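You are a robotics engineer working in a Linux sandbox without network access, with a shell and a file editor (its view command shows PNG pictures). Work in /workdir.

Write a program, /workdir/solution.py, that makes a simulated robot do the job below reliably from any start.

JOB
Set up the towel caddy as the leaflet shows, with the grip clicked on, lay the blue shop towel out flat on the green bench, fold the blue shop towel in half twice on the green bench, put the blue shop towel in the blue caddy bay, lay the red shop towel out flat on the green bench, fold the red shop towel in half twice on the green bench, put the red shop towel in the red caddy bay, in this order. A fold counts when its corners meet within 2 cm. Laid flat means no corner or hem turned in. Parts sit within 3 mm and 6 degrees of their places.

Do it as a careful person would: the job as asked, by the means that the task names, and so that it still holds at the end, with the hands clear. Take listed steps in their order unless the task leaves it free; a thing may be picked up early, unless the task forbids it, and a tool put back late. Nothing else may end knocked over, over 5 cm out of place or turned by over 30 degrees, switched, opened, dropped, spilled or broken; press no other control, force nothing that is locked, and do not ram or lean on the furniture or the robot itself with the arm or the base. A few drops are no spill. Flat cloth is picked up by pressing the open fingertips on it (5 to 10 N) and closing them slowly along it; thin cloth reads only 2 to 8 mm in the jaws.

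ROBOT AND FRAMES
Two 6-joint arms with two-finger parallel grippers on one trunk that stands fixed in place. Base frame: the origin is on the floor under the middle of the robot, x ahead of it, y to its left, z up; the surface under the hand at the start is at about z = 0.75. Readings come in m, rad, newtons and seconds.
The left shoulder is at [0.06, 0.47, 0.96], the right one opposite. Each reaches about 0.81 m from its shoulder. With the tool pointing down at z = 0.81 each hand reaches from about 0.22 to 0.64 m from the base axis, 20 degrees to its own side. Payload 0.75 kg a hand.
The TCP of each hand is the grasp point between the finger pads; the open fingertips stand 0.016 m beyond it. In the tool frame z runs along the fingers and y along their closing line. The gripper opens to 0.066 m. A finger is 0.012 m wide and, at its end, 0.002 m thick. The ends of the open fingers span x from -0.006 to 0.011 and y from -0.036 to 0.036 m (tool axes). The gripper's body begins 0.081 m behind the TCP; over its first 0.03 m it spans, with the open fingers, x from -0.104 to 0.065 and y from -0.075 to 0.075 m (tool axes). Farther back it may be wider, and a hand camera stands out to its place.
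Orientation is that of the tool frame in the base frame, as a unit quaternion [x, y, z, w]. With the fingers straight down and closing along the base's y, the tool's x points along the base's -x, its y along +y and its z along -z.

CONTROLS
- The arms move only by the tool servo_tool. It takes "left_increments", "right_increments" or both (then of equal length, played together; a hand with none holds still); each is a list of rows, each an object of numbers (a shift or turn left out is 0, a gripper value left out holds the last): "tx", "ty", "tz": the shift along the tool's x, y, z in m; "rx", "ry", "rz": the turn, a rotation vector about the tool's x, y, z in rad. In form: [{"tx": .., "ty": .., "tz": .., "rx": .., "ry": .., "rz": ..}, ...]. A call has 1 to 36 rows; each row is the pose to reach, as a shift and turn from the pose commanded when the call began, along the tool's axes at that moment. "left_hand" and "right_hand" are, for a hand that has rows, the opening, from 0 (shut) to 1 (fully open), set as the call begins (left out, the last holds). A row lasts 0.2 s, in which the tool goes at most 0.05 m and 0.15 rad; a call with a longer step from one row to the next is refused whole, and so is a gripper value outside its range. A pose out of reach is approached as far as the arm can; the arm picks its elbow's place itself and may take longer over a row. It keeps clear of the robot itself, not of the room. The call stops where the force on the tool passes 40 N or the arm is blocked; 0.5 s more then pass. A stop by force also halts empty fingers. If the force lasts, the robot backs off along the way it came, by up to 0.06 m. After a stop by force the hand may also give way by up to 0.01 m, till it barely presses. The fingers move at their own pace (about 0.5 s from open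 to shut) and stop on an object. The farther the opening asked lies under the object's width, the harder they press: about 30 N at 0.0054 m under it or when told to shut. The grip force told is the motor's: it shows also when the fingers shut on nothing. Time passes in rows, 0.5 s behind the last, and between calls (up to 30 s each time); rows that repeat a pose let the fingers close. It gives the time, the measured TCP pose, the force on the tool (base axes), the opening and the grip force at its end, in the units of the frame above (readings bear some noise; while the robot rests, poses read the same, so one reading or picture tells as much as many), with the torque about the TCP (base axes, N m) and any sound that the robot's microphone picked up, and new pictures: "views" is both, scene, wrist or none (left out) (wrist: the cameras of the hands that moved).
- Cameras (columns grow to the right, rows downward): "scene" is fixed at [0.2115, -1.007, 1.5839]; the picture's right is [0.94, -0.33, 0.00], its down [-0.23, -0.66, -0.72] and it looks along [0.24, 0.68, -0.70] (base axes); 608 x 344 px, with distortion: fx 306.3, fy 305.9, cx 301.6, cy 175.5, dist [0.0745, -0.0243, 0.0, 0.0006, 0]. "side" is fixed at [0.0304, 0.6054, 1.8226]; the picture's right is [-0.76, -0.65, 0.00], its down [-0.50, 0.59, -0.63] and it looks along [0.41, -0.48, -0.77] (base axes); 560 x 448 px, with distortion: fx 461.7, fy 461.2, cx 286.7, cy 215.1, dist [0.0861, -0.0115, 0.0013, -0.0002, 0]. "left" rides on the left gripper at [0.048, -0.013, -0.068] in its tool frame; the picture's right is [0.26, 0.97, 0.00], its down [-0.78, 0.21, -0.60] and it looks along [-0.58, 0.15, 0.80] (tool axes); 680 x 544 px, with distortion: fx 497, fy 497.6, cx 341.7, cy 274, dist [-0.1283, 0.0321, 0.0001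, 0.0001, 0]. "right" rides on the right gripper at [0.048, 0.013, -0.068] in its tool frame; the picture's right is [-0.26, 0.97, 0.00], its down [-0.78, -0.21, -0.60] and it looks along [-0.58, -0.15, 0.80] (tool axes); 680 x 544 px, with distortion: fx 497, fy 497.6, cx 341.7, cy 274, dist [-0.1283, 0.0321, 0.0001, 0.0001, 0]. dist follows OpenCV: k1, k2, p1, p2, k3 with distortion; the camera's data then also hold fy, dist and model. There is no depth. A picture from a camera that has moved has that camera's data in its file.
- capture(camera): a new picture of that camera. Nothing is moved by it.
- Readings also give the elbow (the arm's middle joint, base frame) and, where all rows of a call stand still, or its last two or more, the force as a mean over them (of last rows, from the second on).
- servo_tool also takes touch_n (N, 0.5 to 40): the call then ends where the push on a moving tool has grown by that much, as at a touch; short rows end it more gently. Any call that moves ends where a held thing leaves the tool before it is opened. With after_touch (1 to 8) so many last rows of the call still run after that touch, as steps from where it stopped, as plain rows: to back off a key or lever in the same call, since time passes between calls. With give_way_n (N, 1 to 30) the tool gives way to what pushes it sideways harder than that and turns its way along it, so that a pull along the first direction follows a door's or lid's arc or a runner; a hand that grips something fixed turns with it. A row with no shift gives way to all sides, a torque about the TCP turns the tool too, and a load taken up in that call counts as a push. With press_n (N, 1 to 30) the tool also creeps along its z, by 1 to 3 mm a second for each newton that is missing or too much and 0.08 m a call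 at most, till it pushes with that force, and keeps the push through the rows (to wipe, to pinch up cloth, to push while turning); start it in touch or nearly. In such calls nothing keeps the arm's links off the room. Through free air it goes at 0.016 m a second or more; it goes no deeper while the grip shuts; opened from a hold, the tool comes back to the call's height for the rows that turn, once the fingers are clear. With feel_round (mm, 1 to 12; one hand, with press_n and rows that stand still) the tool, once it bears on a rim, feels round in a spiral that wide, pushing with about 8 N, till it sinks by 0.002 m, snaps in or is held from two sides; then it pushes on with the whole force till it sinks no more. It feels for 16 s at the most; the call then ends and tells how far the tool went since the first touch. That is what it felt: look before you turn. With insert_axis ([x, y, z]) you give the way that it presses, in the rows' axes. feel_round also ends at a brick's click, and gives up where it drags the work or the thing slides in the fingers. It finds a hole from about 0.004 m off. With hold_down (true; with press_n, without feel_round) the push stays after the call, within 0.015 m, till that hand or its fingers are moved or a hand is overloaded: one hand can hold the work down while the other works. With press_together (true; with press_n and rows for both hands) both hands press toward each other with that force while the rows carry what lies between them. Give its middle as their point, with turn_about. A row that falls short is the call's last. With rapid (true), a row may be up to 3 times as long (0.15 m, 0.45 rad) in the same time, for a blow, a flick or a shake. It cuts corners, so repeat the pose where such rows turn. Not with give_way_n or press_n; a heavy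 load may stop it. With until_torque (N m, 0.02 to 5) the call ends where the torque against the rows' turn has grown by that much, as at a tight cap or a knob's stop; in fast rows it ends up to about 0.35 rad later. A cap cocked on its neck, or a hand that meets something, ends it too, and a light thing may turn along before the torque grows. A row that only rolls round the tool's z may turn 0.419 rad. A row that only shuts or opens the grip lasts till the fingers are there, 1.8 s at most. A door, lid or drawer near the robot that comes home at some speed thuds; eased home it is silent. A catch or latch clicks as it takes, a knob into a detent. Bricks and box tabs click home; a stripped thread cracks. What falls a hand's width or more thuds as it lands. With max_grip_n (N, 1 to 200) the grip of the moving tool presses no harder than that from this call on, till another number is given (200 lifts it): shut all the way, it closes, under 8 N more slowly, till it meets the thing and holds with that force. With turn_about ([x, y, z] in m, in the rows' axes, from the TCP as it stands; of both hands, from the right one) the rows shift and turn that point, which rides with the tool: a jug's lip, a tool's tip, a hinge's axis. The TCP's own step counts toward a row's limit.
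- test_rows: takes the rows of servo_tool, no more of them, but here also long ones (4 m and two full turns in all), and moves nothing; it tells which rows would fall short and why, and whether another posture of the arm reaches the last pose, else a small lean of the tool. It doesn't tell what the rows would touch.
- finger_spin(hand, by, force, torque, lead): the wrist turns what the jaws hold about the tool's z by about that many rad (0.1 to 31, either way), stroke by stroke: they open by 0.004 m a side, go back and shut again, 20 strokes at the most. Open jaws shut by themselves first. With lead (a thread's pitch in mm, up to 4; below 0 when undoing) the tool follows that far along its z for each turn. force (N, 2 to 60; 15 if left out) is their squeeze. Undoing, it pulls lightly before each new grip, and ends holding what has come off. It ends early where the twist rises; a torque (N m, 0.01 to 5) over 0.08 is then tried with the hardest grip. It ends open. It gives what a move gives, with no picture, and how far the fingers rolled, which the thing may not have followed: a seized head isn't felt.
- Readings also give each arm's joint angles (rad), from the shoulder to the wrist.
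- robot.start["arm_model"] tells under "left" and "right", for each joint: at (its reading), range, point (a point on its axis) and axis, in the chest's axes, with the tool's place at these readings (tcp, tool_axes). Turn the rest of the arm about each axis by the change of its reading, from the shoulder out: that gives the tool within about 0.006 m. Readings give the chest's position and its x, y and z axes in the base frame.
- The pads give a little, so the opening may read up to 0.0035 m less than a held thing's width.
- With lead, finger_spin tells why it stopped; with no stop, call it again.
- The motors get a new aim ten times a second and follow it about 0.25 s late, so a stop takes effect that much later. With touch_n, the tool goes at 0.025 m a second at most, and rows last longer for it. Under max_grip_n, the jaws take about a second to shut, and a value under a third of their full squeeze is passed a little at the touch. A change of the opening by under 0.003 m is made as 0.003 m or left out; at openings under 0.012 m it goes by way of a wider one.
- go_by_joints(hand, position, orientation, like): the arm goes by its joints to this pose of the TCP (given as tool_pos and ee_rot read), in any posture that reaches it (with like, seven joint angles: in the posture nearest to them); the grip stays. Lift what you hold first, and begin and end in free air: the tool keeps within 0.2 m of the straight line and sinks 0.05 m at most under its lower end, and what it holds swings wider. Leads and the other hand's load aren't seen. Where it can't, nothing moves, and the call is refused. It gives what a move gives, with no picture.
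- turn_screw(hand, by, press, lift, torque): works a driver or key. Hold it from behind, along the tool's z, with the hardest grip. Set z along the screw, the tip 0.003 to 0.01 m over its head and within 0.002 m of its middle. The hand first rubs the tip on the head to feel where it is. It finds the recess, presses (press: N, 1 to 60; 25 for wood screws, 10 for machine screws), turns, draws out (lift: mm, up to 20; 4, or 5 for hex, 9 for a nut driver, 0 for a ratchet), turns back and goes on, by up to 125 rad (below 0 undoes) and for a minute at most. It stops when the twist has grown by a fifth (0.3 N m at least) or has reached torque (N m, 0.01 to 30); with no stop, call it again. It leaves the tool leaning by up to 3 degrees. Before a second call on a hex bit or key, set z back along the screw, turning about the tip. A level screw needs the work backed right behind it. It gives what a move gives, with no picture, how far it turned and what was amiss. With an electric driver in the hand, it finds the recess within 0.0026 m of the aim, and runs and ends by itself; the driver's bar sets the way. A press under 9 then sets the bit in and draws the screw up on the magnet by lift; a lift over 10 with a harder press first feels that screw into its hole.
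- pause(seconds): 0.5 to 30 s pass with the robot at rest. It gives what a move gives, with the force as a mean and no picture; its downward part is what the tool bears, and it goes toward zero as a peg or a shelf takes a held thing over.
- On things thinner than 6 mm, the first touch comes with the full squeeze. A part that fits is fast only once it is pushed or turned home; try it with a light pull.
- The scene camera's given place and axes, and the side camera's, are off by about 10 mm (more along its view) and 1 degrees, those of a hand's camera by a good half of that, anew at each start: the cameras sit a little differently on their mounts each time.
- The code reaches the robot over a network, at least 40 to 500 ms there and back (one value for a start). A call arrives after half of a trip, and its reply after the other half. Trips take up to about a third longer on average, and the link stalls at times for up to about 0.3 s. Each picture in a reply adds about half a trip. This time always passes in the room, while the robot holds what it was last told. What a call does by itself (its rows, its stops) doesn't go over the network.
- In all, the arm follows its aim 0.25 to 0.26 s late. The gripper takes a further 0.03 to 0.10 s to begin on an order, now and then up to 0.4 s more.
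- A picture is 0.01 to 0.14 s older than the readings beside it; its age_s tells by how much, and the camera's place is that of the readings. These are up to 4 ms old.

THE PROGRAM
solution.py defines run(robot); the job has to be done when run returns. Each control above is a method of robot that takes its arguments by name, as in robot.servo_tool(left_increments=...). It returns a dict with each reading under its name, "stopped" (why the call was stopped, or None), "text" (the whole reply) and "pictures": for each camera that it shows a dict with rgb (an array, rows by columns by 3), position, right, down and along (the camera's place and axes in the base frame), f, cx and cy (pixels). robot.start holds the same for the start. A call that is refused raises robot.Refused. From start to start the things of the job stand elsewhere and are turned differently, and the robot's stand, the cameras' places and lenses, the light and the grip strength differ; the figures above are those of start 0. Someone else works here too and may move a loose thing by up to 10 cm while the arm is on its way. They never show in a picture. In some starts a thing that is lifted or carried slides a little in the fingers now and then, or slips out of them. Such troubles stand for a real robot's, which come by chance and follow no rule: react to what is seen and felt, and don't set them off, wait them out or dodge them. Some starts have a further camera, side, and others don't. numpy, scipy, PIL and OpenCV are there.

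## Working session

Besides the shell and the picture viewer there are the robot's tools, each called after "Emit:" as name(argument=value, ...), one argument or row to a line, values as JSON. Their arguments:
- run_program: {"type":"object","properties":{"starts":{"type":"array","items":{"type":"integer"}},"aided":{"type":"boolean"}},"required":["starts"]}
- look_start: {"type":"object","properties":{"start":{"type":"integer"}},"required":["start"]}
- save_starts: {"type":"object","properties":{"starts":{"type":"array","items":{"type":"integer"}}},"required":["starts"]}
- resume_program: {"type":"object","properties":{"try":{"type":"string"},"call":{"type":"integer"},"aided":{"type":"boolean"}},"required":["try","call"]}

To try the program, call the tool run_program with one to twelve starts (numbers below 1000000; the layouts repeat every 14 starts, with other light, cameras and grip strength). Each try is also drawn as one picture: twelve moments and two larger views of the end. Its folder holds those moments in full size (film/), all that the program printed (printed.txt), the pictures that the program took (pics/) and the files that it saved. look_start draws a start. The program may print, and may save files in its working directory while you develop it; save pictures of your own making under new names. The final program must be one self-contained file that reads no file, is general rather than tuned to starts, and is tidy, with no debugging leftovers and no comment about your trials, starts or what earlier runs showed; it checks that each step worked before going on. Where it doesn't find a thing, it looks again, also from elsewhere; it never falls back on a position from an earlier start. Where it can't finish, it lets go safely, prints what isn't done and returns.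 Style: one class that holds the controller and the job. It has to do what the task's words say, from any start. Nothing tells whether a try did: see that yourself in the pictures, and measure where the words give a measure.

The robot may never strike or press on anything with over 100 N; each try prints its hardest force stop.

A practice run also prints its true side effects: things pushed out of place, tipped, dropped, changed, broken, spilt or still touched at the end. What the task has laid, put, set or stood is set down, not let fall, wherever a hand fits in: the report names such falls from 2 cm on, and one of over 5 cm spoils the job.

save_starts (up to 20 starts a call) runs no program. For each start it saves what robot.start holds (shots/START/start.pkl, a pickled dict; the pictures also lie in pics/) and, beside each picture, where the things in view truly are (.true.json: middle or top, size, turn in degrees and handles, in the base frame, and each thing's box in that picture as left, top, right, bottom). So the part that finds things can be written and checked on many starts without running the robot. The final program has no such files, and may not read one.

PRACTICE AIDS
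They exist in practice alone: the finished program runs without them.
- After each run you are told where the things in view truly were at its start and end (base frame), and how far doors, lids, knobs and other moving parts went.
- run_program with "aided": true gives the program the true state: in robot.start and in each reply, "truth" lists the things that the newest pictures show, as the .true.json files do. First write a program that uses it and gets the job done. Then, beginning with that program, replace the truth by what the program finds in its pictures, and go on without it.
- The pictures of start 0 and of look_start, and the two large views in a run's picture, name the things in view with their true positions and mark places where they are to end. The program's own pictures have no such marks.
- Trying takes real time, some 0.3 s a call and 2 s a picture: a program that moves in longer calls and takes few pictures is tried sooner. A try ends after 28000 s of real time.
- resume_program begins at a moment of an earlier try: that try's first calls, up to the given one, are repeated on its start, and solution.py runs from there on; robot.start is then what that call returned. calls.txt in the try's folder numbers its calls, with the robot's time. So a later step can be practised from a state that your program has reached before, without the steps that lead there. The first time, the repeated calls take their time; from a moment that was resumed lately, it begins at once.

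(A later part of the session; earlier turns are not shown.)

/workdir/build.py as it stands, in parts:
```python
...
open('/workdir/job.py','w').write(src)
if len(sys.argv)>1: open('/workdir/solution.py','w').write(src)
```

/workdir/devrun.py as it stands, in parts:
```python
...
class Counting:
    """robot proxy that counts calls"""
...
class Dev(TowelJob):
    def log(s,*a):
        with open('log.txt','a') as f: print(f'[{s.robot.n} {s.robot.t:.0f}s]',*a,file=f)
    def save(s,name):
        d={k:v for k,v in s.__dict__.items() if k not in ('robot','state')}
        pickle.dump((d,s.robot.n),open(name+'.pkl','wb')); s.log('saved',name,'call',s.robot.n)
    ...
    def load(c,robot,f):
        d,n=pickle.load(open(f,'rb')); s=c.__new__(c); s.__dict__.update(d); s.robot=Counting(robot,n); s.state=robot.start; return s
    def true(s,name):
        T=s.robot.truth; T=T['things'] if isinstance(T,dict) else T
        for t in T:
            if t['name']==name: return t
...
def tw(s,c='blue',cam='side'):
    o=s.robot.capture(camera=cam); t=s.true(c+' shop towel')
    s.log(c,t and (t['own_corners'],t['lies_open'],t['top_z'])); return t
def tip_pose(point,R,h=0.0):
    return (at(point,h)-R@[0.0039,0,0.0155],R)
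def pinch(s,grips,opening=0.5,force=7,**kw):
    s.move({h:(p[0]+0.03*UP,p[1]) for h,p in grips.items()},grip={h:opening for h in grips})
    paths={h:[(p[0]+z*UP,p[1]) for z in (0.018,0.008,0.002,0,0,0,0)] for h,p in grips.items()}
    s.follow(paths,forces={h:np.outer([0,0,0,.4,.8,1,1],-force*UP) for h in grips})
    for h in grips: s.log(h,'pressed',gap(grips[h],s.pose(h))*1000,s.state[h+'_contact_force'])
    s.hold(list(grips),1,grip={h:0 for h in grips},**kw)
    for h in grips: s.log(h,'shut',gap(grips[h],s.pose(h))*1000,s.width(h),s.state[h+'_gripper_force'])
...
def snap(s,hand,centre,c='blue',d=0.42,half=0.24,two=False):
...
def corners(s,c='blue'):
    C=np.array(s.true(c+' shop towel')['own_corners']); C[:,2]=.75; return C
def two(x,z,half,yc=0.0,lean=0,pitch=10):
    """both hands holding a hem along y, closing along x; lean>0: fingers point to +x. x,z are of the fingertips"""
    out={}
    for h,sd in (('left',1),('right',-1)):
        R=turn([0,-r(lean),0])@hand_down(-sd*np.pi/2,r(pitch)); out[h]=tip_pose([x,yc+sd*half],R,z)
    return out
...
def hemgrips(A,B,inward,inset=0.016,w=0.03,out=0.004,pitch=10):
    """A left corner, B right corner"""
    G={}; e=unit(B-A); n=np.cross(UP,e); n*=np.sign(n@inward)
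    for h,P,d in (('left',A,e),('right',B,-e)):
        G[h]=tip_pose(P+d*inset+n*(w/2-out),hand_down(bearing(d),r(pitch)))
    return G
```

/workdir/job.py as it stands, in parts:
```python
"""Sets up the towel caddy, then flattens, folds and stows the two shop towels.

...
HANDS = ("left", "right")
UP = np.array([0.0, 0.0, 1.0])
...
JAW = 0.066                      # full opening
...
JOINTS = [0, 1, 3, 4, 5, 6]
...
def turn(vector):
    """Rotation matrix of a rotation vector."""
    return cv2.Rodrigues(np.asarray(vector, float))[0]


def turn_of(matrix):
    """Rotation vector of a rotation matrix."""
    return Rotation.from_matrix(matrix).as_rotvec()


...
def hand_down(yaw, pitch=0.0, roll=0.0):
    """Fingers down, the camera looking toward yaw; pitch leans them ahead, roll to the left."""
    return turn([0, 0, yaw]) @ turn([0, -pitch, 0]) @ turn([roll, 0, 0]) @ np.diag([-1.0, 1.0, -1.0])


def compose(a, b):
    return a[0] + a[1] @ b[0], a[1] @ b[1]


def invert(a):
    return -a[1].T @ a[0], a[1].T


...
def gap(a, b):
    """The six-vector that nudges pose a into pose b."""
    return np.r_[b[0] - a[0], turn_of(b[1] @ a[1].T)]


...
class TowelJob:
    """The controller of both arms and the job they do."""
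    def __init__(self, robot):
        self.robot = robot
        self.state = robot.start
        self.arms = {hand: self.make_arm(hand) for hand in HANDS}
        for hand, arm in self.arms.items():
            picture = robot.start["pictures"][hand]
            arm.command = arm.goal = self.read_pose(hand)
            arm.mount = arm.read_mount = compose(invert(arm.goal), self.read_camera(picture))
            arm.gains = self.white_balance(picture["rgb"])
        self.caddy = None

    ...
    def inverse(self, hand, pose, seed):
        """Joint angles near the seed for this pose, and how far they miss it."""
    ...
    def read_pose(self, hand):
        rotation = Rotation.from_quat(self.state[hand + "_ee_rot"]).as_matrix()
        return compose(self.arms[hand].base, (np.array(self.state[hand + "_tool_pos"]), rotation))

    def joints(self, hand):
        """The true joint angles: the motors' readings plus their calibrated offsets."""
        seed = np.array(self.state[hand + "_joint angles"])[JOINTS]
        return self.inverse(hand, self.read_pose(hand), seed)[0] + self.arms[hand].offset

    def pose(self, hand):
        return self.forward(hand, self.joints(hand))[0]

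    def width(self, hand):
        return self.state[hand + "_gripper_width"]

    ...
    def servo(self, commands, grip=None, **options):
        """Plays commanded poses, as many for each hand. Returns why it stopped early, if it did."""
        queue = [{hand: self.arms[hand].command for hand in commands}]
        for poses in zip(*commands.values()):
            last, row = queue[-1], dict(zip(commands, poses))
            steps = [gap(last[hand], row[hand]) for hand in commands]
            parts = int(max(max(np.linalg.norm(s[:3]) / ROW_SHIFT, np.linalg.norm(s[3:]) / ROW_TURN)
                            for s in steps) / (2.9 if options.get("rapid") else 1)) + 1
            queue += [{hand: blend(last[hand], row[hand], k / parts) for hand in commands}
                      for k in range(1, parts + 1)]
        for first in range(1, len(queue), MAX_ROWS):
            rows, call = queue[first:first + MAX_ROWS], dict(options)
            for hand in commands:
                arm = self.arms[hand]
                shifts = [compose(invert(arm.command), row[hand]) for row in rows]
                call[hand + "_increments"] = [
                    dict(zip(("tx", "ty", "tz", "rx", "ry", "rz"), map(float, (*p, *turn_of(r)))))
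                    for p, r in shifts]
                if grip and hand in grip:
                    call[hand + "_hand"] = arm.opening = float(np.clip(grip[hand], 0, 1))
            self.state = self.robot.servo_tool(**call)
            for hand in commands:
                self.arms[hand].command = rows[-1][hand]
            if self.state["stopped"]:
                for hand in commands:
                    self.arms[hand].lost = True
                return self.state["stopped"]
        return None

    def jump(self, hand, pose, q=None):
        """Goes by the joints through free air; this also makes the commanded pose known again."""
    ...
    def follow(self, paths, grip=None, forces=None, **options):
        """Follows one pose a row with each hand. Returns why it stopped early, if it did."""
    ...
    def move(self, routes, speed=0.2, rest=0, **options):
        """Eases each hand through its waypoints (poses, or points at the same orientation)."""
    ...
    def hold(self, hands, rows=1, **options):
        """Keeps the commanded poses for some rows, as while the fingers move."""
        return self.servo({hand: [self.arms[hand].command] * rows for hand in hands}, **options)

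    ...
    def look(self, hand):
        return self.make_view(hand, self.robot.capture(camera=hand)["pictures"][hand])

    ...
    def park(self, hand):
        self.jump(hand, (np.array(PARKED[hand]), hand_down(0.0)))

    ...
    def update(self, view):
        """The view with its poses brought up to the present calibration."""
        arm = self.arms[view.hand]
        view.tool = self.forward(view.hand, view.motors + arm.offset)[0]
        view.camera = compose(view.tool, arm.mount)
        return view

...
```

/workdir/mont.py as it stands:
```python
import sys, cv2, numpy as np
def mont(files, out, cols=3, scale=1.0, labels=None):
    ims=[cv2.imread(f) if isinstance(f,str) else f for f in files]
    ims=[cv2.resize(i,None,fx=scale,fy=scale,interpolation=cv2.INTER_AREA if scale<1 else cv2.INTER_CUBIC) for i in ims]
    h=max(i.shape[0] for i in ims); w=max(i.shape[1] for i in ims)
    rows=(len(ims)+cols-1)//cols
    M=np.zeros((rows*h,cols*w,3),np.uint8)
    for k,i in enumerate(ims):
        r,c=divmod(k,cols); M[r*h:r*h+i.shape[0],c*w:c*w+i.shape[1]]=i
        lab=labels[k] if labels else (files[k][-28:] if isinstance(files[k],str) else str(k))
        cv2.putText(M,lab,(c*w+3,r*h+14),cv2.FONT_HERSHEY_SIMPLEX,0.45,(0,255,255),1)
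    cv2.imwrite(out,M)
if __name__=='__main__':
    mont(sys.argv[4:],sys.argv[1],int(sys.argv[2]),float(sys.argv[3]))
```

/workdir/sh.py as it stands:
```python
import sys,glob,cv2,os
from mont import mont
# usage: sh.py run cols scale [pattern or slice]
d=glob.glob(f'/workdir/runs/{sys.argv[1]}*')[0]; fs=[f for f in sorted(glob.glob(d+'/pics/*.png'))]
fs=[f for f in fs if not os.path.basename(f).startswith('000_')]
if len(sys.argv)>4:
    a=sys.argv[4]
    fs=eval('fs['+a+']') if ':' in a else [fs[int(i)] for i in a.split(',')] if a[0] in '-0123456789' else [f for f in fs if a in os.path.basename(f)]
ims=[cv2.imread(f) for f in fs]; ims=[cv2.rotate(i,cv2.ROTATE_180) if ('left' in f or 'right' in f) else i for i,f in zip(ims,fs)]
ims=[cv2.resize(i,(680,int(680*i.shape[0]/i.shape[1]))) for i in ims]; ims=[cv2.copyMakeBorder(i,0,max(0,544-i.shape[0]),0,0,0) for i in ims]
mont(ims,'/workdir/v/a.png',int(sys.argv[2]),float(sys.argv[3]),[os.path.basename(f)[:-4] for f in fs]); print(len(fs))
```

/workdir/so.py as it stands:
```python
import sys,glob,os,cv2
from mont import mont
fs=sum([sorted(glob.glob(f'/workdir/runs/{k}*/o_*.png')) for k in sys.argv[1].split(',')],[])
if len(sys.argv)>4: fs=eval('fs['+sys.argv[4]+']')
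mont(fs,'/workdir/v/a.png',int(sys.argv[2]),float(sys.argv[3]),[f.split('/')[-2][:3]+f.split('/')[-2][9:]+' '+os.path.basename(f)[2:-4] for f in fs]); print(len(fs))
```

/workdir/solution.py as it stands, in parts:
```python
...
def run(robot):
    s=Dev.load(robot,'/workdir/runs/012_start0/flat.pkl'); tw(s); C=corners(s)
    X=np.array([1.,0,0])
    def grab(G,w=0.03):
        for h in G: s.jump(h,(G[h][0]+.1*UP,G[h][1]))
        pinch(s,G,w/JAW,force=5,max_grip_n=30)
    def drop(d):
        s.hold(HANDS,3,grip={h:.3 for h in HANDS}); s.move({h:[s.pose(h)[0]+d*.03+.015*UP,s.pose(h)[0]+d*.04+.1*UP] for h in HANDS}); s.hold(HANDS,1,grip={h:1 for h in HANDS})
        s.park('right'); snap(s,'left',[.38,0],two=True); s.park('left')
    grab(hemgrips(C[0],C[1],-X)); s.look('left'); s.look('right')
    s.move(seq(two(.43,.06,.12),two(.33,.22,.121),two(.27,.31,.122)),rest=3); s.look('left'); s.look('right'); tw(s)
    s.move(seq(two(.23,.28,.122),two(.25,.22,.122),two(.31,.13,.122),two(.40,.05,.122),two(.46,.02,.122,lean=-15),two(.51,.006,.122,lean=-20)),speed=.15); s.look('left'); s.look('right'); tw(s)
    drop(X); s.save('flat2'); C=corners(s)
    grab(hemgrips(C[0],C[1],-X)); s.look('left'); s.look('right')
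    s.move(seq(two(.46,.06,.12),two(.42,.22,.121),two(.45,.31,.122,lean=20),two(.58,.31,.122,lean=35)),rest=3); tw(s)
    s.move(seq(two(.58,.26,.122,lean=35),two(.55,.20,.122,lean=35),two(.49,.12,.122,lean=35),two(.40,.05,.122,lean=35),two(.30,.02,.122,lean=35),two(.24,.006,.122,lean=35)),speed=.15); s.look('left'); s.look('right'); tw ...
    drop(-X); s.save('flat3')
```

View /workdir/v/a.png

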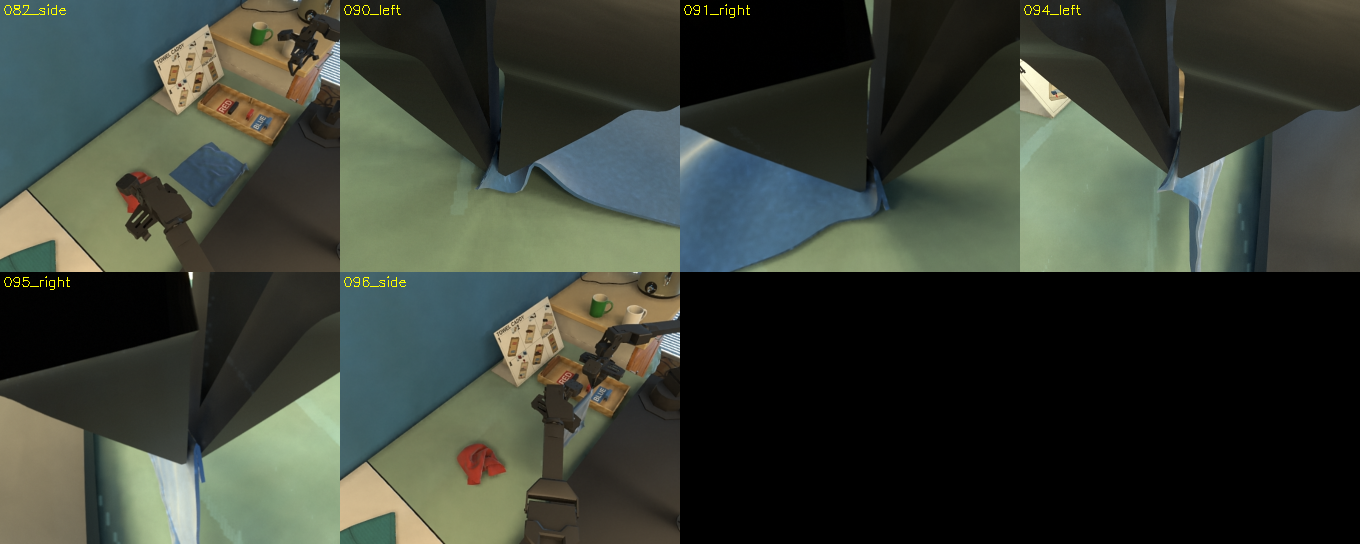

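```bash
cd /workdir && cat > dry.py <<'EOF'
"""kinematic dry run of solution.py: python3 dry.py [truth json corners]"""
import sys,os,pickle,json,runpy,shutil; sys.path.insert(0,'/workdir')
from job import *
class Refused(Exception): pass
class Dry:
    Refused=Refused
    def __init__(s):
        s.start=dict(pickle.load(open('/workdir/shots/0/start.pkl','rb'))); s.k=TowelJob(s); s.st=dict(s.start); s.t=0
        s.truth=json.load(open('/workdir/shots/0/pics/000_side.true.json'))['things']
        if len(sys.argv)>1:
            for t in s.truth:
                if 'shop towel' in t['name']: t['own_corners']=eval(sys.argv[1])
        s.cmd={h:s.k.read_pose(h) for h in HANDS}; s.q={h:s.k.joints(h) for h in HANDS}
    def put(s,h,p,seed=None):
        q,m=s.k.inverse(h,p,s.q[h] if seed is None else seed); s.q[h]=q; s.cmd[h]=p
        s.st[h+'_tool_pos']=list(p[0]); s.st[h+'_ee_rot']=list(Rotation.from_matrix(p[1]).as_quat()); s.st[h+'_joint angles']=list(np.insert(q,2,0))
    def out(s): s.st.update(stopped=None,time_s=s.t,truth=s.truth,text=''); return dict(s.st)
    def go_by_joints(s,hand,position,orientation,like):
        s.put(hand,(np.array(position),Rotation.from_quat(orientation).as_matrix()),np.array(like)[JOINTS]); s.t+=2; return s.out()
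    def servo_tool(s,**k):
        for h in HANDS:
            c=s.cmd[h]
            for r in k.get(h+'_increments',[]): s.put(h,compose(c,(np.array([r['tx'],r['ty'],r['tz']]),turn([r['rx'],r['ry'],r['rz']]))))
            if h+'_hand' in k: s.st[h+'_gripper_width']=max(.002,k[h+'_hand']*JAW)
        s.t+=0.8+0.2*max(len(k.get(h+'_increments',[])) for h in HANDS); return s.out()
    def pause(s,seconds): s.t+=seconds; return s.out()
    def capture(s,camera):
        p=dict(s.start['pictures'][camera])
        if camera in HANDS:
            c=compose(s.cmd[camera],s.k.arms[camera].read_mount); p.update(position=c[0],right=c[1][:,0],down=c[1][:,1],along=c[1][:,2])
        return dict(pictures={camera:p},truth=s.truth,stopped=None)
shutil.rmtree('/tmp/dry',ignore_errors=True); os.makedirs('/tmp/dry'); os.chdir('/tmp/dry')
R=Dry(); runpy.run_path('/workdir/solution.py')['run'](R); print('dry done',R.t)
L=open('log.txt').read() if os.path.exists('log.txt') else ''
if 'Traceback' in L: print('\n'.join(l[:220] for l in L[L.index('Traceback'):].split('\n') if '~^' not in l and '^^' not in l))
EOF
python3 - <<'EOF'
s=open('/workdir/solution.py').read()
s=s.replace("two(.46,.02,.122,lean=-15),two(.51,.006,.122,lean=-20)","two(.46,.02,.122),two(.52,.006,.122)")
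open('/workdir/solution.py','w').write(s)
EOF
python3 dry.py "[[.48,.125,.75],[.46,-.144,.75],[.22,-.14,.75],[.22,.12,.75]]"
```

```text
FAILED see log
dry done 18.0
Traceback (most recent call last):
  File "/workdir/devrun.py", line 33, in run
    try: f(robot)
  File "/workdir/solution.py", line 16, in run
    drop(X); s.save('flat2'); C=corners(s)
  File "/workdir/solution.py", line 11, in drop
    s.hold(HANDS,3,grip={h:.3 for h in HANDS}); s.move({h:[s.pose(h)[0]+d*.03+.015*UP,s.pose(h)[0]+d*.04+.1*UP] for h in HANDS}); s.hold(HANDS,1,grip={h:1 for h in HANDS})
  File "/workdir/job.py", line 357, in move
    return self.follow(paths, **options)
  File "/workdir/job.py", line 335, in follow
    commands[hand], arm.way = self.commands(hand, path, np.broadcast_to(push, (len(path), 3)))
  File "/workdir/job.py", line 267, in commands
    raise JobError(f"the {hand} hand cannot reach {np.round(pose[0], 2)}")
job.JobError: the left hand cannot reach [0.57 0.12 0.88]
```

Emit:
resume_program(
  try="012_start0",
  call=63,
  aided=true,
)

```text
start 0: the program ran to its end; ended at 199 s after 47 calls; force stops 0; side effects: none; picture: runs/014_start0/film.png
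truly, at the start (base frame, m): towel caddy middle [0.417, -0.388, 0.772], turned -86.0 degrees; caddy divider middle [0.607, -0.374, 0.792], turned -86.0 degrees; blue name clip middle [0.28, -0.398, 0.776], turned -86.0 degrees; red name clip middle [0.375, -0.391, 0.776], turned -86.0 degrees; divider grip middle [0.467, -0.384, 0.769], turned -86.0 degrees; blue shop towel middle [0.297, 0.231, 0.768], its own corners [[0.32, 0.31, 0.751], [0.263, 0.245, 0.751], [0.245, 0.111, 0.751], [0.38, 0.222, 0.751]], 24% lying open; green bench top [0.52, -0.05, 0.75], turned -90.0 degrees; blue caddy bay top [0.318, -0.395, 0.756], turned -86.0 degrees; red shop towel middle [0.499, 0.257, 0.767], its own corners [[0.396, 0.22, 0.752], [0.456, 0.223, 0.751], [0.594, 0.3, 0.751], [0.478, 0.359, 0.751]], 28% lying open; red caddy bay top [0.511, -0.381, 0.756], turned -86.0 degrees
truly, at the end (base frame, m): towel caddy middle [0.417, -0.388, 0.772], turned -86.0 degrees; caddy divider middle [0.607, -0.374, 0.792], turned -86.0 degrees; blue name clip middle [0.28, -0.398, 0.776], turned -86.0 degrees; red name clip middle [0.375, -0.391, 0.776], turned -86.0 degrees; divider grip middle [0.467, -0.384, 0.769], turned -86.0 degrees; blue shop towel middle [0.413, -0.001, 0.752], its own corners [[0.282, 0.137, 0.755], [0.293, -0.136, 0.766], [0.5, -0.14, 0.751], [0.472, 0.122, 0.751]], 87% lying open; green bench top [0.52, -0.05, 0.75], turned -90.0 degrees; blue caddy bay top [0.318, -0.395, 0.756], turned -86.0 degrees; red shop towel middle [0.499, 0.257, 0.767], its own corners [[0.396, 0.22, 0.752], [0.456, 0.223, 0.751], [0.594, 0.3, 0.751], [0.478, 0.359, 0.751]], 28% lying open; red caddy bay top [0.511, -0.381, 0.756], turned -86.0 degrees; mug middle [0.39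, -0.77, 0.972], turned -120.0 degrees; mug middle [0.57, -0.75, 0.972], turned -160.0 degrees
```

```bash
cd /workdir; cat runs/014*/log.txt; python3 so.py 014 2 1; cp v/a.png v/b.png; python3 sh.py 014 4 0.5 6:
```

```text
[64 0s] blue ([[0.467, 0.125, 0.751], [0.429, -0.144, 0.751], [0.241, -0.144, 0.76], [0.273, 0.113, 0.764]], 0.78, 0.773)
[68 126s] left pressed [-0.3687  1.1508 -0.0919  0.3783  1.1164  2.3463] [-3.8, 2.4, 16.0]
[68 126s] right pressed [ 0.5889 -1.5755  2.1222  3.2416 -0.9633 -5.3376] [1.0, 0.7, 18.0]
[69 132s] left shut [-0.5725  0.8445 -0.0779  0.4399  4.0596  3.3452] 0.0022 30.3
[69 132s] right shut [-1.385  -0.2465  1.8301  5.3296  5.3582  0.8789] 0.003 3.8
[75 137s] blue ([[0.273, 0.14, 1.068], [0.271, -0.135, 1.059], [0.25, -0.138, 0.818], [0.251, 0.126, 0.815]], 0.1, 1.074)
[79 143s] blue ([[0.524, 0.139, 0.764], [0.521, -0.136, 0.755], [0.275, -0.14, 0.765], [0.275, 0.132, 0.751]], 0.92, 0.77)
[87 158s] blue [[0.543, 0.137, 0.76], [0.54, -0.138, 0.751], [0.275, -0.14, 0.765], [0.275, 0.132, 0.751]] 0.97 0.765
[88 160s] saved flat2 call 88
[92 169s] left pressed [-0.3059  1.1543 -0.4362  0.994   3.8332  5.386 ] [-8.1, 5.2, 13.9]
[92 169s] right pressed [ 1.1053 -0.9606  2.0058  2.2754 -2.4601 -0.3003] [15.8, 10.5, 17.2]
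[93 170s] left shut [-0.804   0.8542 -0.3319  1.0834  3.4573  1.1805] 0.0023 29.6
[93 170s] right shut [-0.0744  0.5262  2.0028  5.0855 -2.1436 -4.6625] 0.0023 29.8
[97 176s] blue ([[0.575, 0.13, 1.069], [0.582, -0.138, 1.061], [0.594, -0.142, 0.815], [0.599, 0.126, 0.814]], 0.14, 1.074)
[101 181s] blue ([[0.307, 0.136, 0.778], [0.31, -0.137, 0.772], [0.501, -0.141, 0.751], [0.473, 0.123, 0.751]], 0.81, 0.783)
[109 196s] blue [[0.282, 0.137, 0.755], [0.293, -0.136, 0.766], [0.5, -0.14, 0.751], [0.472, 0.122, 0.751]] 0.87 0.768
[110 199s] saved flat3 call 110
2
13
```

View /workdir/v/b.png

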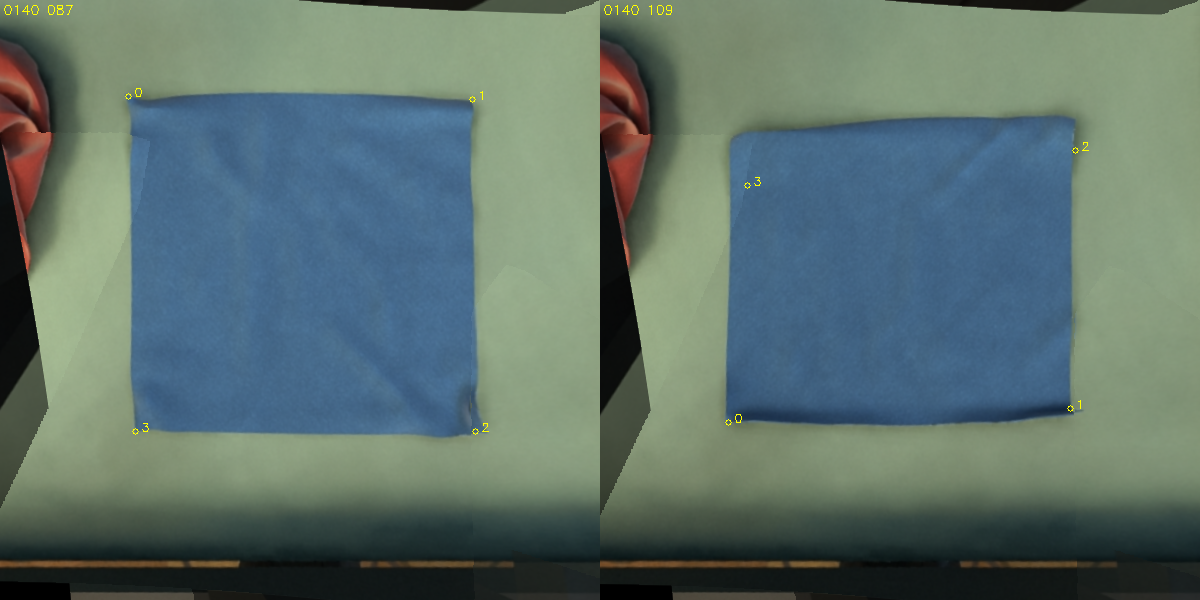

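View /workdir/v/a.png

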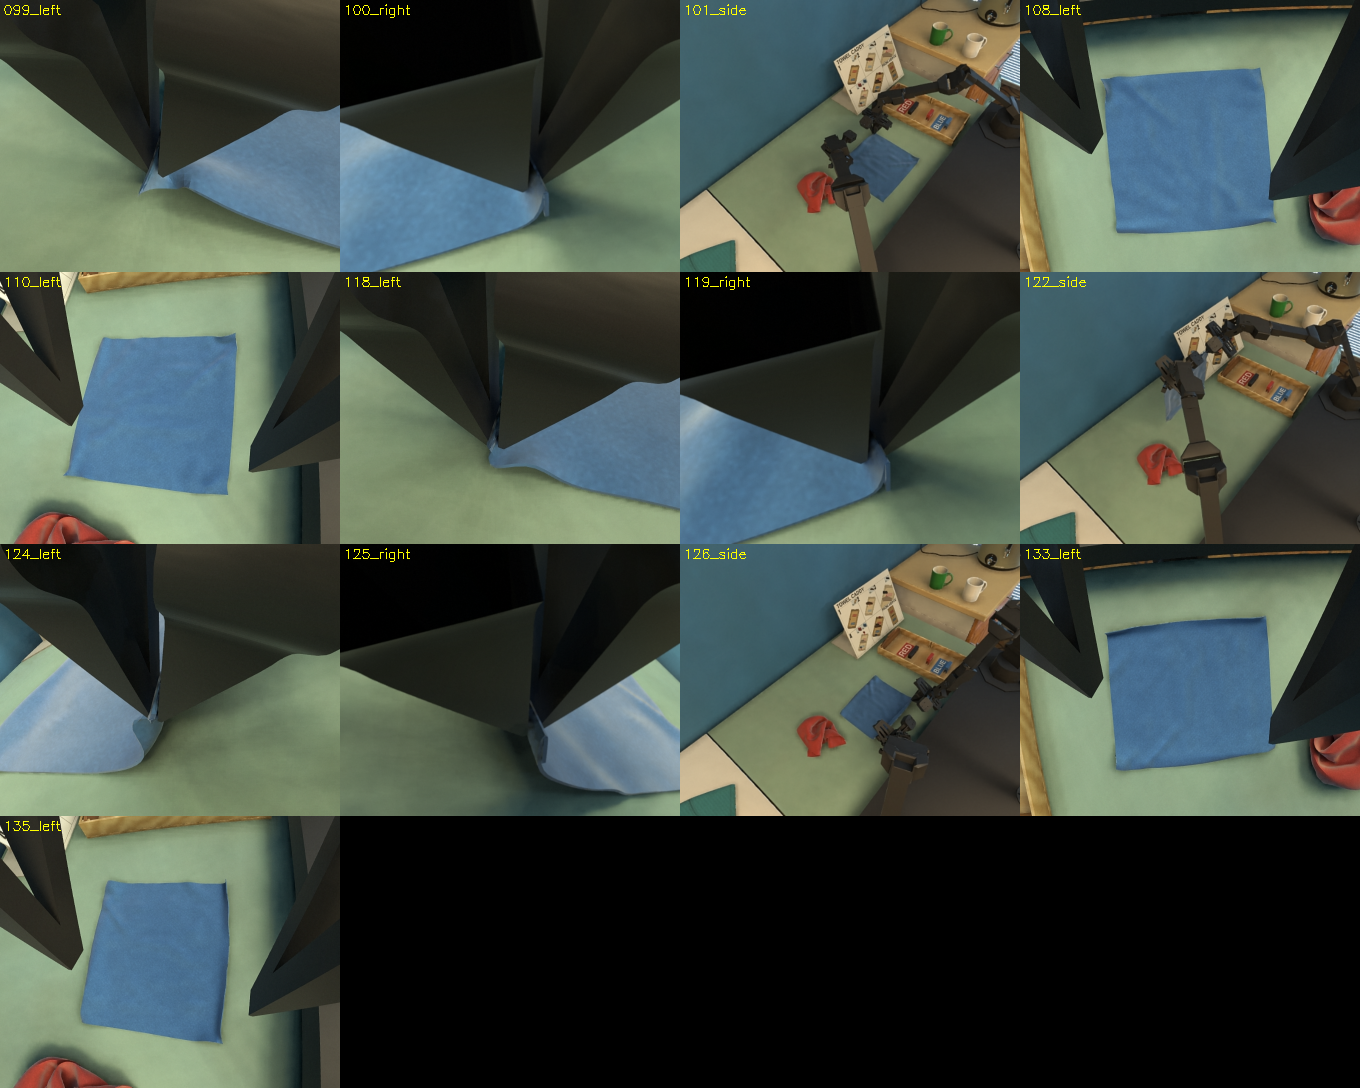

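```bash
cd /workdir
python3 - <<'EOF'
s=open('/workdir/devrun.py').read()
s=s.replace("    def true(s,name):","""    def follow(s,paths,*a,**k):
        o=super().follow(paths,*a,**k)
        m={h:gap(p[-1],s.pose(h)) for h,p in paths.items()}
        if o or any(np.abs(x[:3]).max()>.005 for x in m.values()): s.log('MISS',o,{h:(x[:3]*1000).round().tolist() for h,x in m.items()},s.state['text'][:200].replace('\\n',' | ') if not o else '')
        return o
    def true(s,name):""")
open('/workdir/devrun.py','w').write(s)
EOF
cat > solution.py <<'EOF'
import sys; sys.path.insert(0,'/workdir')
from devrun import *
@guarded
def run(robot):
    s=Dev.load(robot,'/workdir/runs/014_start0/flat2.pkl'); tw(s); C=corners(s)
    X=np.array([1.,0,0]); Y=np.array([0,1.,0])
    def grab(G,w=0.03):
        for h in G: s.jump(h,(G[h][0]+.1*UP,G[h][1]))
        pinch(s,G,w/JAW,force=4,max_grip_n=30)
    def drop(H,d):
        s.hold(H,3,grip={h:.3 for h in H}); s.move({h:[s.pose(h)[0]+d*.025+.012*UP,s.pose(h)[0]+d*.03+.1*UP] for h in H}); s.hold(H,1,grip={h:1 for h in H})
    def arc(P,d,D,lean=20,end=.008):
        # P grip pose, travel D along d
        out=[]
        for f,hh in ((.1,.11),(.3,.29),(.5,.40),(.7,.31),(.87,.16),(.97,.05),(1,0)):
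            R=turn(np.cross(UP,d)*r(lean)*max(0,2*f-1))@P[1]; tip=P[0]+P[1]@[.0039,0,.0155]
            out.append(tip_pose(tip+d*D*f,R,hh*D+end*f))
        return out
    G=hemgrips(C[0],C[1],-X,pitch=20,w=.026); grab(G,.026)
    D=np.linalg.norm(C[0]+C[1]-C[2]-C[3])/2-.009-.02
    s.move({h:arc(G[h],-X,D) for h in G},speed=.12); s.look('left'); tw(s); drop(HANDS,-X)
    s.park('left'); snap(s,'right',[.35,0],half=.2,d=.4); s.save('fold1'); C=corners(s)
    x=(C[:,0].mean()+.066); yr=C[1:3,1].mean(); yl=C[[0,3],1].mean()
    P=tip_pose([x,yr+.03/2-.004],hand_down(0)); grab({'right':P}); s.look('right')
    s.jump('left',(np.array([.3,.27,.88]),hand_down(r(-70),r(25))))
    A=arc(P,Y,yl-yr-.011-.02,lean=-15,end=.012)
    s.move({'right':A[:3]},speed=.12); s.look('left'); tw(s); s.park('left')
    s.move({'right':A[3:]},speed=.12); s.look('right'); tw(s); drop(['right'],Y)
    snap(s,'right',[.35,0.03],half=.15,d=.3); s.save('fold2')
EOF
python3 dry.py "[[.543,.137,.75],[.54,-.138,.75],[.275,-.14,.75],[.275,.132,.75]]"
```

```text
FAILED see log
dry done 29.0
Traceback (most recent call last):
  File "/workdir/devrun.py", line 38, in run
    try: f(robot)
  File "/workdir/solution.py", line 27, in run
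    s.move({'right':A[:3]},speed=.12); s.look('left'); tw(s); s.park('left')
  File "/workdir/job.py", line 357, in move
    return self.follow(paths, **options)
  File "/workdir/devrun.py", line 27, in follow
    o=super().follow(paths,*a,**k)
  File "/workdir/job.py", line 335, in follow
    commands[hand], arm.way = self.commands(hand, path, np.broadcast_to(push, (len(path), 3)))
  File "/workdir/job.py", line 267, in commands
    raise JobError(f"the {hand} hand cannot reach {np.round(pose[0], 2)}")
job.JobError: the right hand cannot reach [ 0.48 -0.03  0.85]
```

Emit:
resume_program(
  try="014_start0",
  call=88,
  aided=true,
)

```text
start 0: the program ran to its end; ended at 208 s after 29 calls; force stops 0; side effects: blue towel is still touched; picture: runs/015_start0/film.png
truly, at the start (base frame, m): towel caddy middle [0.417, -0.388, 0.772], turned -86.0 degrees; caddy divider middle [0.607, -0.374, 0.792], turned -86.0 degrees; blue name clip middle [0.28, -0.398, 0.776], turned -86.0 degrees; red name clip middle [0.375, -0.391, 0.776], turned -86.0 degrees; divider grip middle [0.467, -0.384, 0.769], turned -86.0 degrees; blue shop towel middle [0.297, 0.231, 0.768], its own corners [[0.32, 0.31, 0.751], [0.263, 0.245, 0.751], [0.245, 0.111, 0.751], [0.38, 0.222, 0.751]], 24% lying open; green bench top [0.52, -0.05, 0.75], turned -90.0 degrees; blue caddy bay top [0.318, -0.395, 0.756], turned -86.0 degrees; red shop towel middle [0.499, 0.257, 0.767], its own corners [[0.396, 0.22, 0.752], [0.456, 0.223, 0.751], [0.594, 0.3, 0.751], [0.478, 0.359, 0.751]], 28% lying open; red caddy bay top [0.511, -0.381, 0.756], turned -86.0 degrees
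truly, at the end (base frame, m): towel caddy middle [0.417, -0.388, 0.772], turned -86.0 degrees; caddy divider middle [0.607, -0.374, 0.792], turned -86.0 degrees; blue name clip middle [0.28, -0.398, 0.776], turned -86.0 degrees; red name clip middle [0.375, -0.391, 0.776], turned -86.0 degrees; divider grip middle [0.467, -0.384, 0.769], turned -86.0 degrees; blue shop towel middle [0.317, 0.053, 0.758], its own corners [[0.249, 0.118, 0.756], [0.296, 0.086, 0.774], [0.214, 0.013, 0.751], [0.253, 0.117, 0.751]], 30% lying open; green bench top [0.52, -0.05, 0.75], turned -90.0 degrees; blue caddy bay top [0.318, -0.395, 0.756], turned -86.0 degrees; red shop towel middle [0.499, 0.257, 0.767], its own corners [[0.396, 0.22, 0.752], [0.456, 0.223, 0.751], [0.594, 0.3, 0.751], [0.478, 0.359, 0.751]], 28% lying open; red caddy bay top [0.511, -0.381, 0.756], turned -86.0 degrees
FAILED see log
```

```bash
cd /workdir; cut -c1-400 runs/015*/log.txt; python3 so.py 015 2 1; cp v/a.png v/b.png; python3 sh.py 015 4 0.5 1:
```

```text
[89 0s] blue ([[0.543, 0.137, 0.76], [0.54, -0.138, 0.751], [0.275, -0.14, 0.765], [0.275, 0.132, 0.751]], 0.97, 0.765)
[93 170s] left pressed [ 0.1196  1.2609  0.7562 -1.2556  2.6265  6.4814] [-1.4, 1.1, 14.1]
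[93 170s] right pressed [ 0.4739 -0.891   3.2131  2.9289 -3.2519  0.2235] [-12.0, -7.2, 14.2]
[94 171s] left shut [-0.2732  0.7576  0.7592 -2.9331  0.4632  2.5667] 0.0022 30.3
[94 171s] right shut [ 0.0867 -0.1925  2.9161  4.3551 -1.9076  0.4483] 0.0022 29.8
[97 176s] blue ([[0.297, 0.136, 0.765], [0.296, -0.134, 0.756], [0.277, -0.135, 0.752], [0.284, 0.128, 0.751]], 0.46, 0.77)
[99 179s] MISS None {'left': [19.0, -0.0, -100.0], 'right': [16.0, 0.0, -97.0]} time_s: 179.2 | left_tool_pos: [0.2746, 0.1189, 0.7727] | left_ee_rot: [0.721, 0.652, -0.004, 0.234] | left_contact_force: [6.4, -9.3, -7.9] | left_torque: [-0.34, 0.26, -0.14] | left_gripper_width: 0.02 | left_g
[103 186s] blue [[0.26, 0.137, 0.759], [0.279, -0.135, 0.772], [0.272, -0.143, 0.755], [0.255, 0.13, 0.751]] 0.49 0.772
[103 186s] saved fold1 call 103
[106 192s] right pressed [-0.038   1.0346  1.7744  2.665  -5.4693  1.8215] [3.1, 1.8, 18.0]
[107 194s] right shut [ 0.0963  1.9382  2.184   8.6539 -5.7144 -0.2193] 0.0077 29.9
[112 199s] blue ([[0.254, 0.115, 0.757], [0.295, -0.021, 0.881], [0.266, -0.15, 0.772], [0.255, 0.113, 0.751]], 0.37, 0.881)
[116 205s] blue ([[0.249, 0.119, 0.756], [0.293, 0.09, 0.782], [0.214, 0.013, 0.751], [0.253, 0.117, 0.751]], 0.3, 0.782)
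Traceback (most recent call last):
  File "/workdir/devrun.py", line 38, in run
    try: f(robot)
         ~^^^^^^^
  File "solution.py", line 28, in run
    s.move({'right':A[3:]},speed=.12); s.look('right'); tw(s); drop(['right'],Y)
                                                               ~~~~^^^^^^^^^^^^^
  File "solution.py", line 11, in drop
    s.hold(H,3,grip={h:.3 for h in H}); s.move({h:[s.pose(h)[0]+d*.025+.012*UP,s.pose(h)[0]+d*.03+.1*UP] for h in H}); s.hold(H,1,grip={h:1 for h in H})
                                        ~~~~~~^^^^^^^^^^^^^^^^^^^^^^^^^^^^^^^^^^^^^^^^^^^^^^^^^^^^^^^^^^^^^^^^^^^^^^^
  File "/workdir/job.py", line 357, in move
    return self.follow(paths, **options)
           ~~~~~~~~~~~^^^^^^^^^^^^^^^^^^
  File "/workdir/devrun.py", line 27, in follow
    o=super().follow(paths,*a,**k)
  File "/workdir/job.py", line 335, in follow
    commands[hand], arm.way = self.commands(hand, path, np.broadcast_to(push, (len(path), 3)))
                              ~~~~~~~~~~~~~^^^^^^^^^^^^^^^^^^^^^^^^^^^^^^^^^^^^^^^^^^^^^^^^^^^
  File "/workdir/job.py", line 267, in commands
    raise JobError(f"the {hand} hand cannot reach {np.round(pose[0], 2)}")
job.JobError: the right hand cannot reach [0.34 0.13 0.78]
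1
8
```

View /workdir/v/a.png

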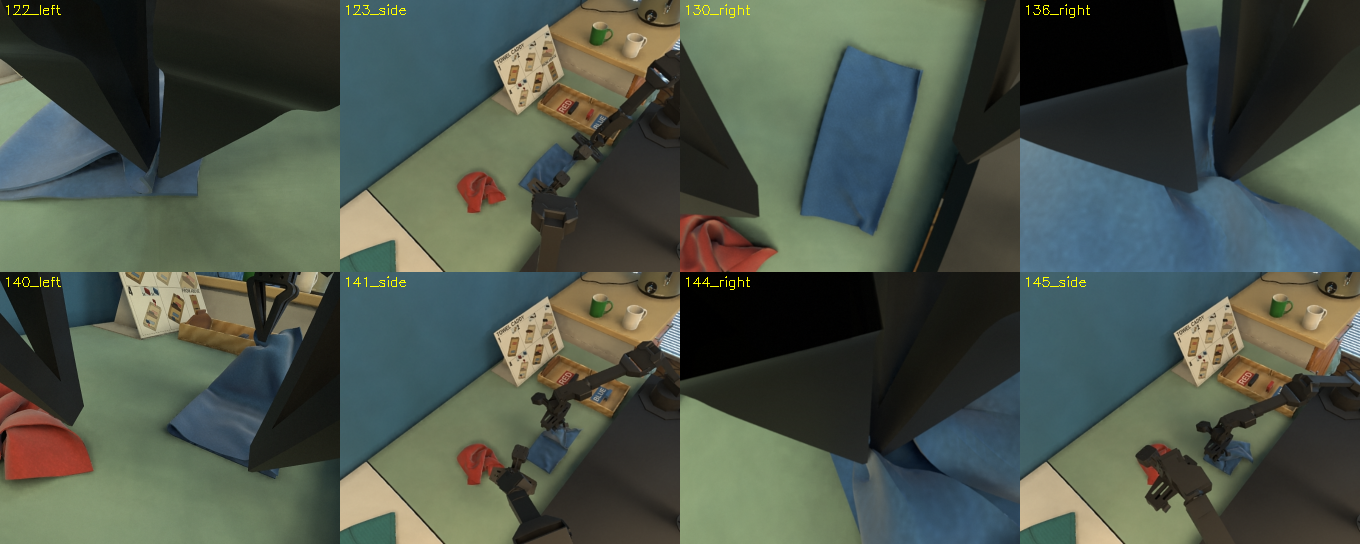

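```bash
cd /workdir && sed -i "s/s.state\['text'\]\[:200\].replace('\\\\n',' | ') if not o else ''/[l[:300] for l in s.state['text'].split('\\\\n') if not l.startswith(('left_','right_','chest','time_s'))]/" devrun.py && grep -n MISS devrun.py
cat > solution.py <<'EOF'
import sys; sys.path.insert(0,'/workdir')
from devrun import *
@guarded
def run(robot):
    s=Dev.load(robot,'/workdir/runs/014_start0/flat2.pkl'); tw(s); C=corners(s)
    X=np.array([1.,0,0]); Y=np.array([0,1.,0])
    s.log(robot.start['text'])
    G=two(.3,.05,.12,lean=20,pitch=20)
    for h in G: s.jump(h,(G[h][0]+.1*UP,G[h][1]))
    s.move(G)
    for x in (.27,.25,.23):
        s.move(two(x,.04,.12,lean=20,pitch=20)); s.log(x,s.state['text'])
    s.robot.capture(camera='scene');s.robot.capture(camera='side')
EOF
```

```text
29:        if o or any(np.abs(x[:3]).max()>.005 for x in m.values()): s.log('MISS',o,{h:(x[:3]*1000).round().tolist() for h,x in m.items()},[l[:300] for l in s.state['text'].split('\n') if not l.startswith(('left_','right_','chest','time_s'))])
```

Emit:
resume_program(
  try="014_start0",
  call=88,
  aided=true,
)

```text
start 0: the program ran to its end; ended at 172 s after 9 calls; force stops 0; side effects: none; picture: runs/016_start0/film.png
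truly, at the start (base frame, m): towel caddy middle [0.417, -0.388, 0.772], turned -86.0 degrees; caddy divider middle [0.607, -0.374, 0.792], turned -86.0 degrees; blue name clip middle [0.28, -0.398, 0.776], turned -86.0 degrees; red name clip middle [0.375, -0.391, 0.776], turned -86.0 degrees; divider grip middle [0.467, -0.384, 0.769], turned -86.0 degrees; blue shop towel middle [0.297, 0.231, 0.768], its own corners [[0.32, 0.31, 0.751], [0.263, 0.245, 0.751], [0.245, 0.111, 0.751], [0.38, 0.222, 0.751]], 24% lying open; green bench top [0.52, -0.05, 0.75], turned -90.0 degrees; blue caddy bay top [0.318, -0.395, 0.756], turned -86.0 degrees; red shop towel middle [0.499, 0.257, 0.767], its own corners [[0.396, 0.22, 0.752], [0.456, 0.223, 0.751], [0.594, 0.3, 0.751], [0.478, 0.359, 0.751]], 28% lying open; red caddy bay top [0.511, -0.381, 0.756], turned -86.0 degrees
truly, at the end (base frame, m): towel caddy middle [0.417, -0.388, 0.772], turned -86.0 degrees; caddy divider middle [0.607, -0.374, 0.792], turned -86.0 degrees; blue name clip middle [0.28, -0.398, 0.776], turned -86.0 degrees; red name clip middle [0.375, -0.391, 0.776], turned -86.0 degrees; divider grip middle [0.467, -0.384, 0.769], turned -86.0 degrees; blue shop towel middle [0.41, -0.002, 0.752], its own corners [[0.543, 0.137, 0.76], [0.54, -0.138, 0.751], [0.275, -0.14, 0.765], [0.275, 0.132, 0.751]], 97% lying open; green bench top [0.52, -0.05, 0.75], turned -90.0 degrees; blue caddy bay top [0.318, -0.395, 0.756], turned -86.0 degrees; red shop towel middle [0.499, 0.257, 0.767], its own corners [[0.396, 0.22, 0.752], [0.456, 0.223, 0.751], [0.594, 0.3, 0.751], [0.478, 0.359, 0.751]], 28% lying open; red caddy bay top [0.511, -0.381, 0.756], turned -86.0 degrees
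```

```bash
cd /workdir; cut -c1-700 runs/016*/log.txt | grep -v -e '^chest' -e _torque -e gripper_ -e ee_rot | tail -42;  python3 sh.py 016 2 1 -- 2>/dev/null || python3 sh.py 016 2 1 -2:
```

```text
right_contact_force: [9.6, 1.1, 3.4]
right_joint angles: [0.108, -0.489, 0.0, 1.97, -0.033, 1.667, 0.147]
right_elbow: [-0.0281, -0.48, 1.253]
[93 169s] 0.27 time_s: 168.6
left_tool_pos: [0.2614, 0.1187, 0.8057]
left_contact_force: [6.0, -10.0, -6.5]
left_joint angles: [1.114, 0.295, 0.0, 2.251, -0.848, 0.173, 0.269]
left_elbow: [0.124, 0.341, 1.2301]
right_tool_pos: [0.2632, -0.1159, 0.8069]
right_contact_force: [5.4, 11.5, -6.6]
right_joint angles: [1.115, 0.298, 0.0, 2.236, -0.81, 0.183, 0.265]
right_elbow: [0.124, -0.34, 1.2288]
left joints allow a turn about the tool's z of: [3.316, -2.793]
right joints allow a turn about the tool's z of: [2.793, -3.316]
[94 170s] MISS None {'left': [6.0, 0.0, -1.0], 'right': [6.0, -0.0, -0.0]} ["left hand out of reach, approached as far as the arm can: row 2 (row 2: the arm would meet the robot's body; short by 0.006 m and 0.0 rad)", "right hand out of reach, approached as far as the arm can: row 2 (row 2: the arm would meet the robot's body; short by 0.006 m and 0.0 rad)", "left joints allow a turn about the tool's z of: [0.0, 0.0]", "right joints allow a turn about the tool's z of: [0.0, -0.175]"]
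[94 170s] 0.25 time_s: 169.8
left_tool_pos: [0.2471, 0.1188, 0.8054]
left_contact_force: [5.5, -8.4, -9.2]
left_joint angles: [1.155, 0.283, 0.0, 2.271, -0.894, 0.188, 0.354]
left_elbow: [0.1171, 0.341, 1.2311]
left hand out of reach, approached as far as the arm can: row 2 (row 2: the arm would meet the robot's body; short by 0.006 m and 0.0 rad)
right_tool_pos: [0.2479, -0.1159, 0.807]
right_contact_force: [5.5, 9.1, -6.9]
right_joint angles: [1.159, 0.284, 0.0, 2.262, -0.918, 0.194, 0.412]
right_elbow: [0.117, -0.3399, 1.2309]
right hand out of reach, approached as far as the arm can: row 2 (row 2: the arm would meet the robot's body; short by 0.006 m and 0.0 rad)
left joints allow a turn about the tool's z of: [0.0, 0.0]
right joints allow a turn about the tool's z of: [0.0, -0.175]
[95 171s] MISS None {'left': [26.0, -0.0, -1.0], 'right': [26.0, -0.0, -0.0]} ["left hand out of reach, approached as far as the arm can: row 1 (row 1: the arm would meet the robot's body; short by 0.006 m and 0.0 rad)", "right hand out of reach, approached as far as the arm can: row 1 (row 1: the arm would meet the robot's body; short by 0.007 m and 0.0 rad)", "left joints allow a turn about the tool's z of: [0.0, 0.0]", "right joints allow a turn about the tool's z of: [0.0, -0.175]"]
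[95 171s] 0.23 time_s: 170.9
left_tool_pos: [0.2462, 0.1186, 0.8059]
left_contact_force: [7.1, -10.0, -8.0]
left_joint angles: [1.157, 0.283, 0.0, 2.271, -0.899, 0.188, 0.36]
left_elbow: [0.1171, 0.3411, 1.2319]
left hand out of reach, approached as far as the arm can: row 1 (row 1: the arm would meet the robot's body; short by 0.006 m and 0.0 rad)
right_tool_pos: [0.2476, -0.1162, 0.8069]
right_contact_force: [5.2, 8.7, -6.4]
right_joint angles: [1.161, 0.284, 0.0, 2.264, -0.918, 0.197, 0.414]
right_elbow: [0.1159, -0.34, 1.2311]
right hand out of reach, approached as far as the arm can: row 1 (row 1: the arm would meet the robot's body; short by 0.007 m and 0.0 rad)
left joints allow a turn about the tool's z of: [0.0, 0.0]
right joints allow a turn about the tool's z of: [0.0, -0.175]
2
```

```bash
cd /workdir
cat > solution.py <<'EOF'
import sys; sys.path.insert(0,'/workdir')
from devrun import *
import re
@guarded
def run(robot):
    s=Dev(Counting(robot)); s.park('left'); s.park('right'); first=True
    for h,y in (('left',.12),('left',.3),('right',-.39)):
      for z in (.77,.85,1.0):
        out=[]
        for yaw,pitch,lean in ((0,0,0),(-90,0,0),(90,0,0),(-90,20,20),(0,30,0),(0,-20,0),(-90,0,-20),(150,0,0)):
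            R=turn([0,-r(lean),0])@hand_down(r(yaw),r(pitch)); c=s.read_pose(h)
            poses=[(np.array([.36,y,1.0]),R)]+[(np.array([x,y,z]),R) for x in np.r_[.34,np.arange(.30,.0,-.01)]]
            rows=[dict(zip(("tx","ty","tz","rx","ry","rz"),map(float,(*p,*turn_of(q))))) for p,q in (compose(invert(c),P) for P in poses)]
            t=robot.test_rows(**{h+'_increments':rows})['text']
            if first: s.log(t); first=False
            m=re.search(r'row[s]? (\d+)',t); k=int(m.group(1)) if m else 0
            out.append(f"{poses[k-1][0][0]:.2f}{'b' if 'body' in t else '?'}")
        s.log(h,y,z,out)
EOF
```

```text
(no output)
```

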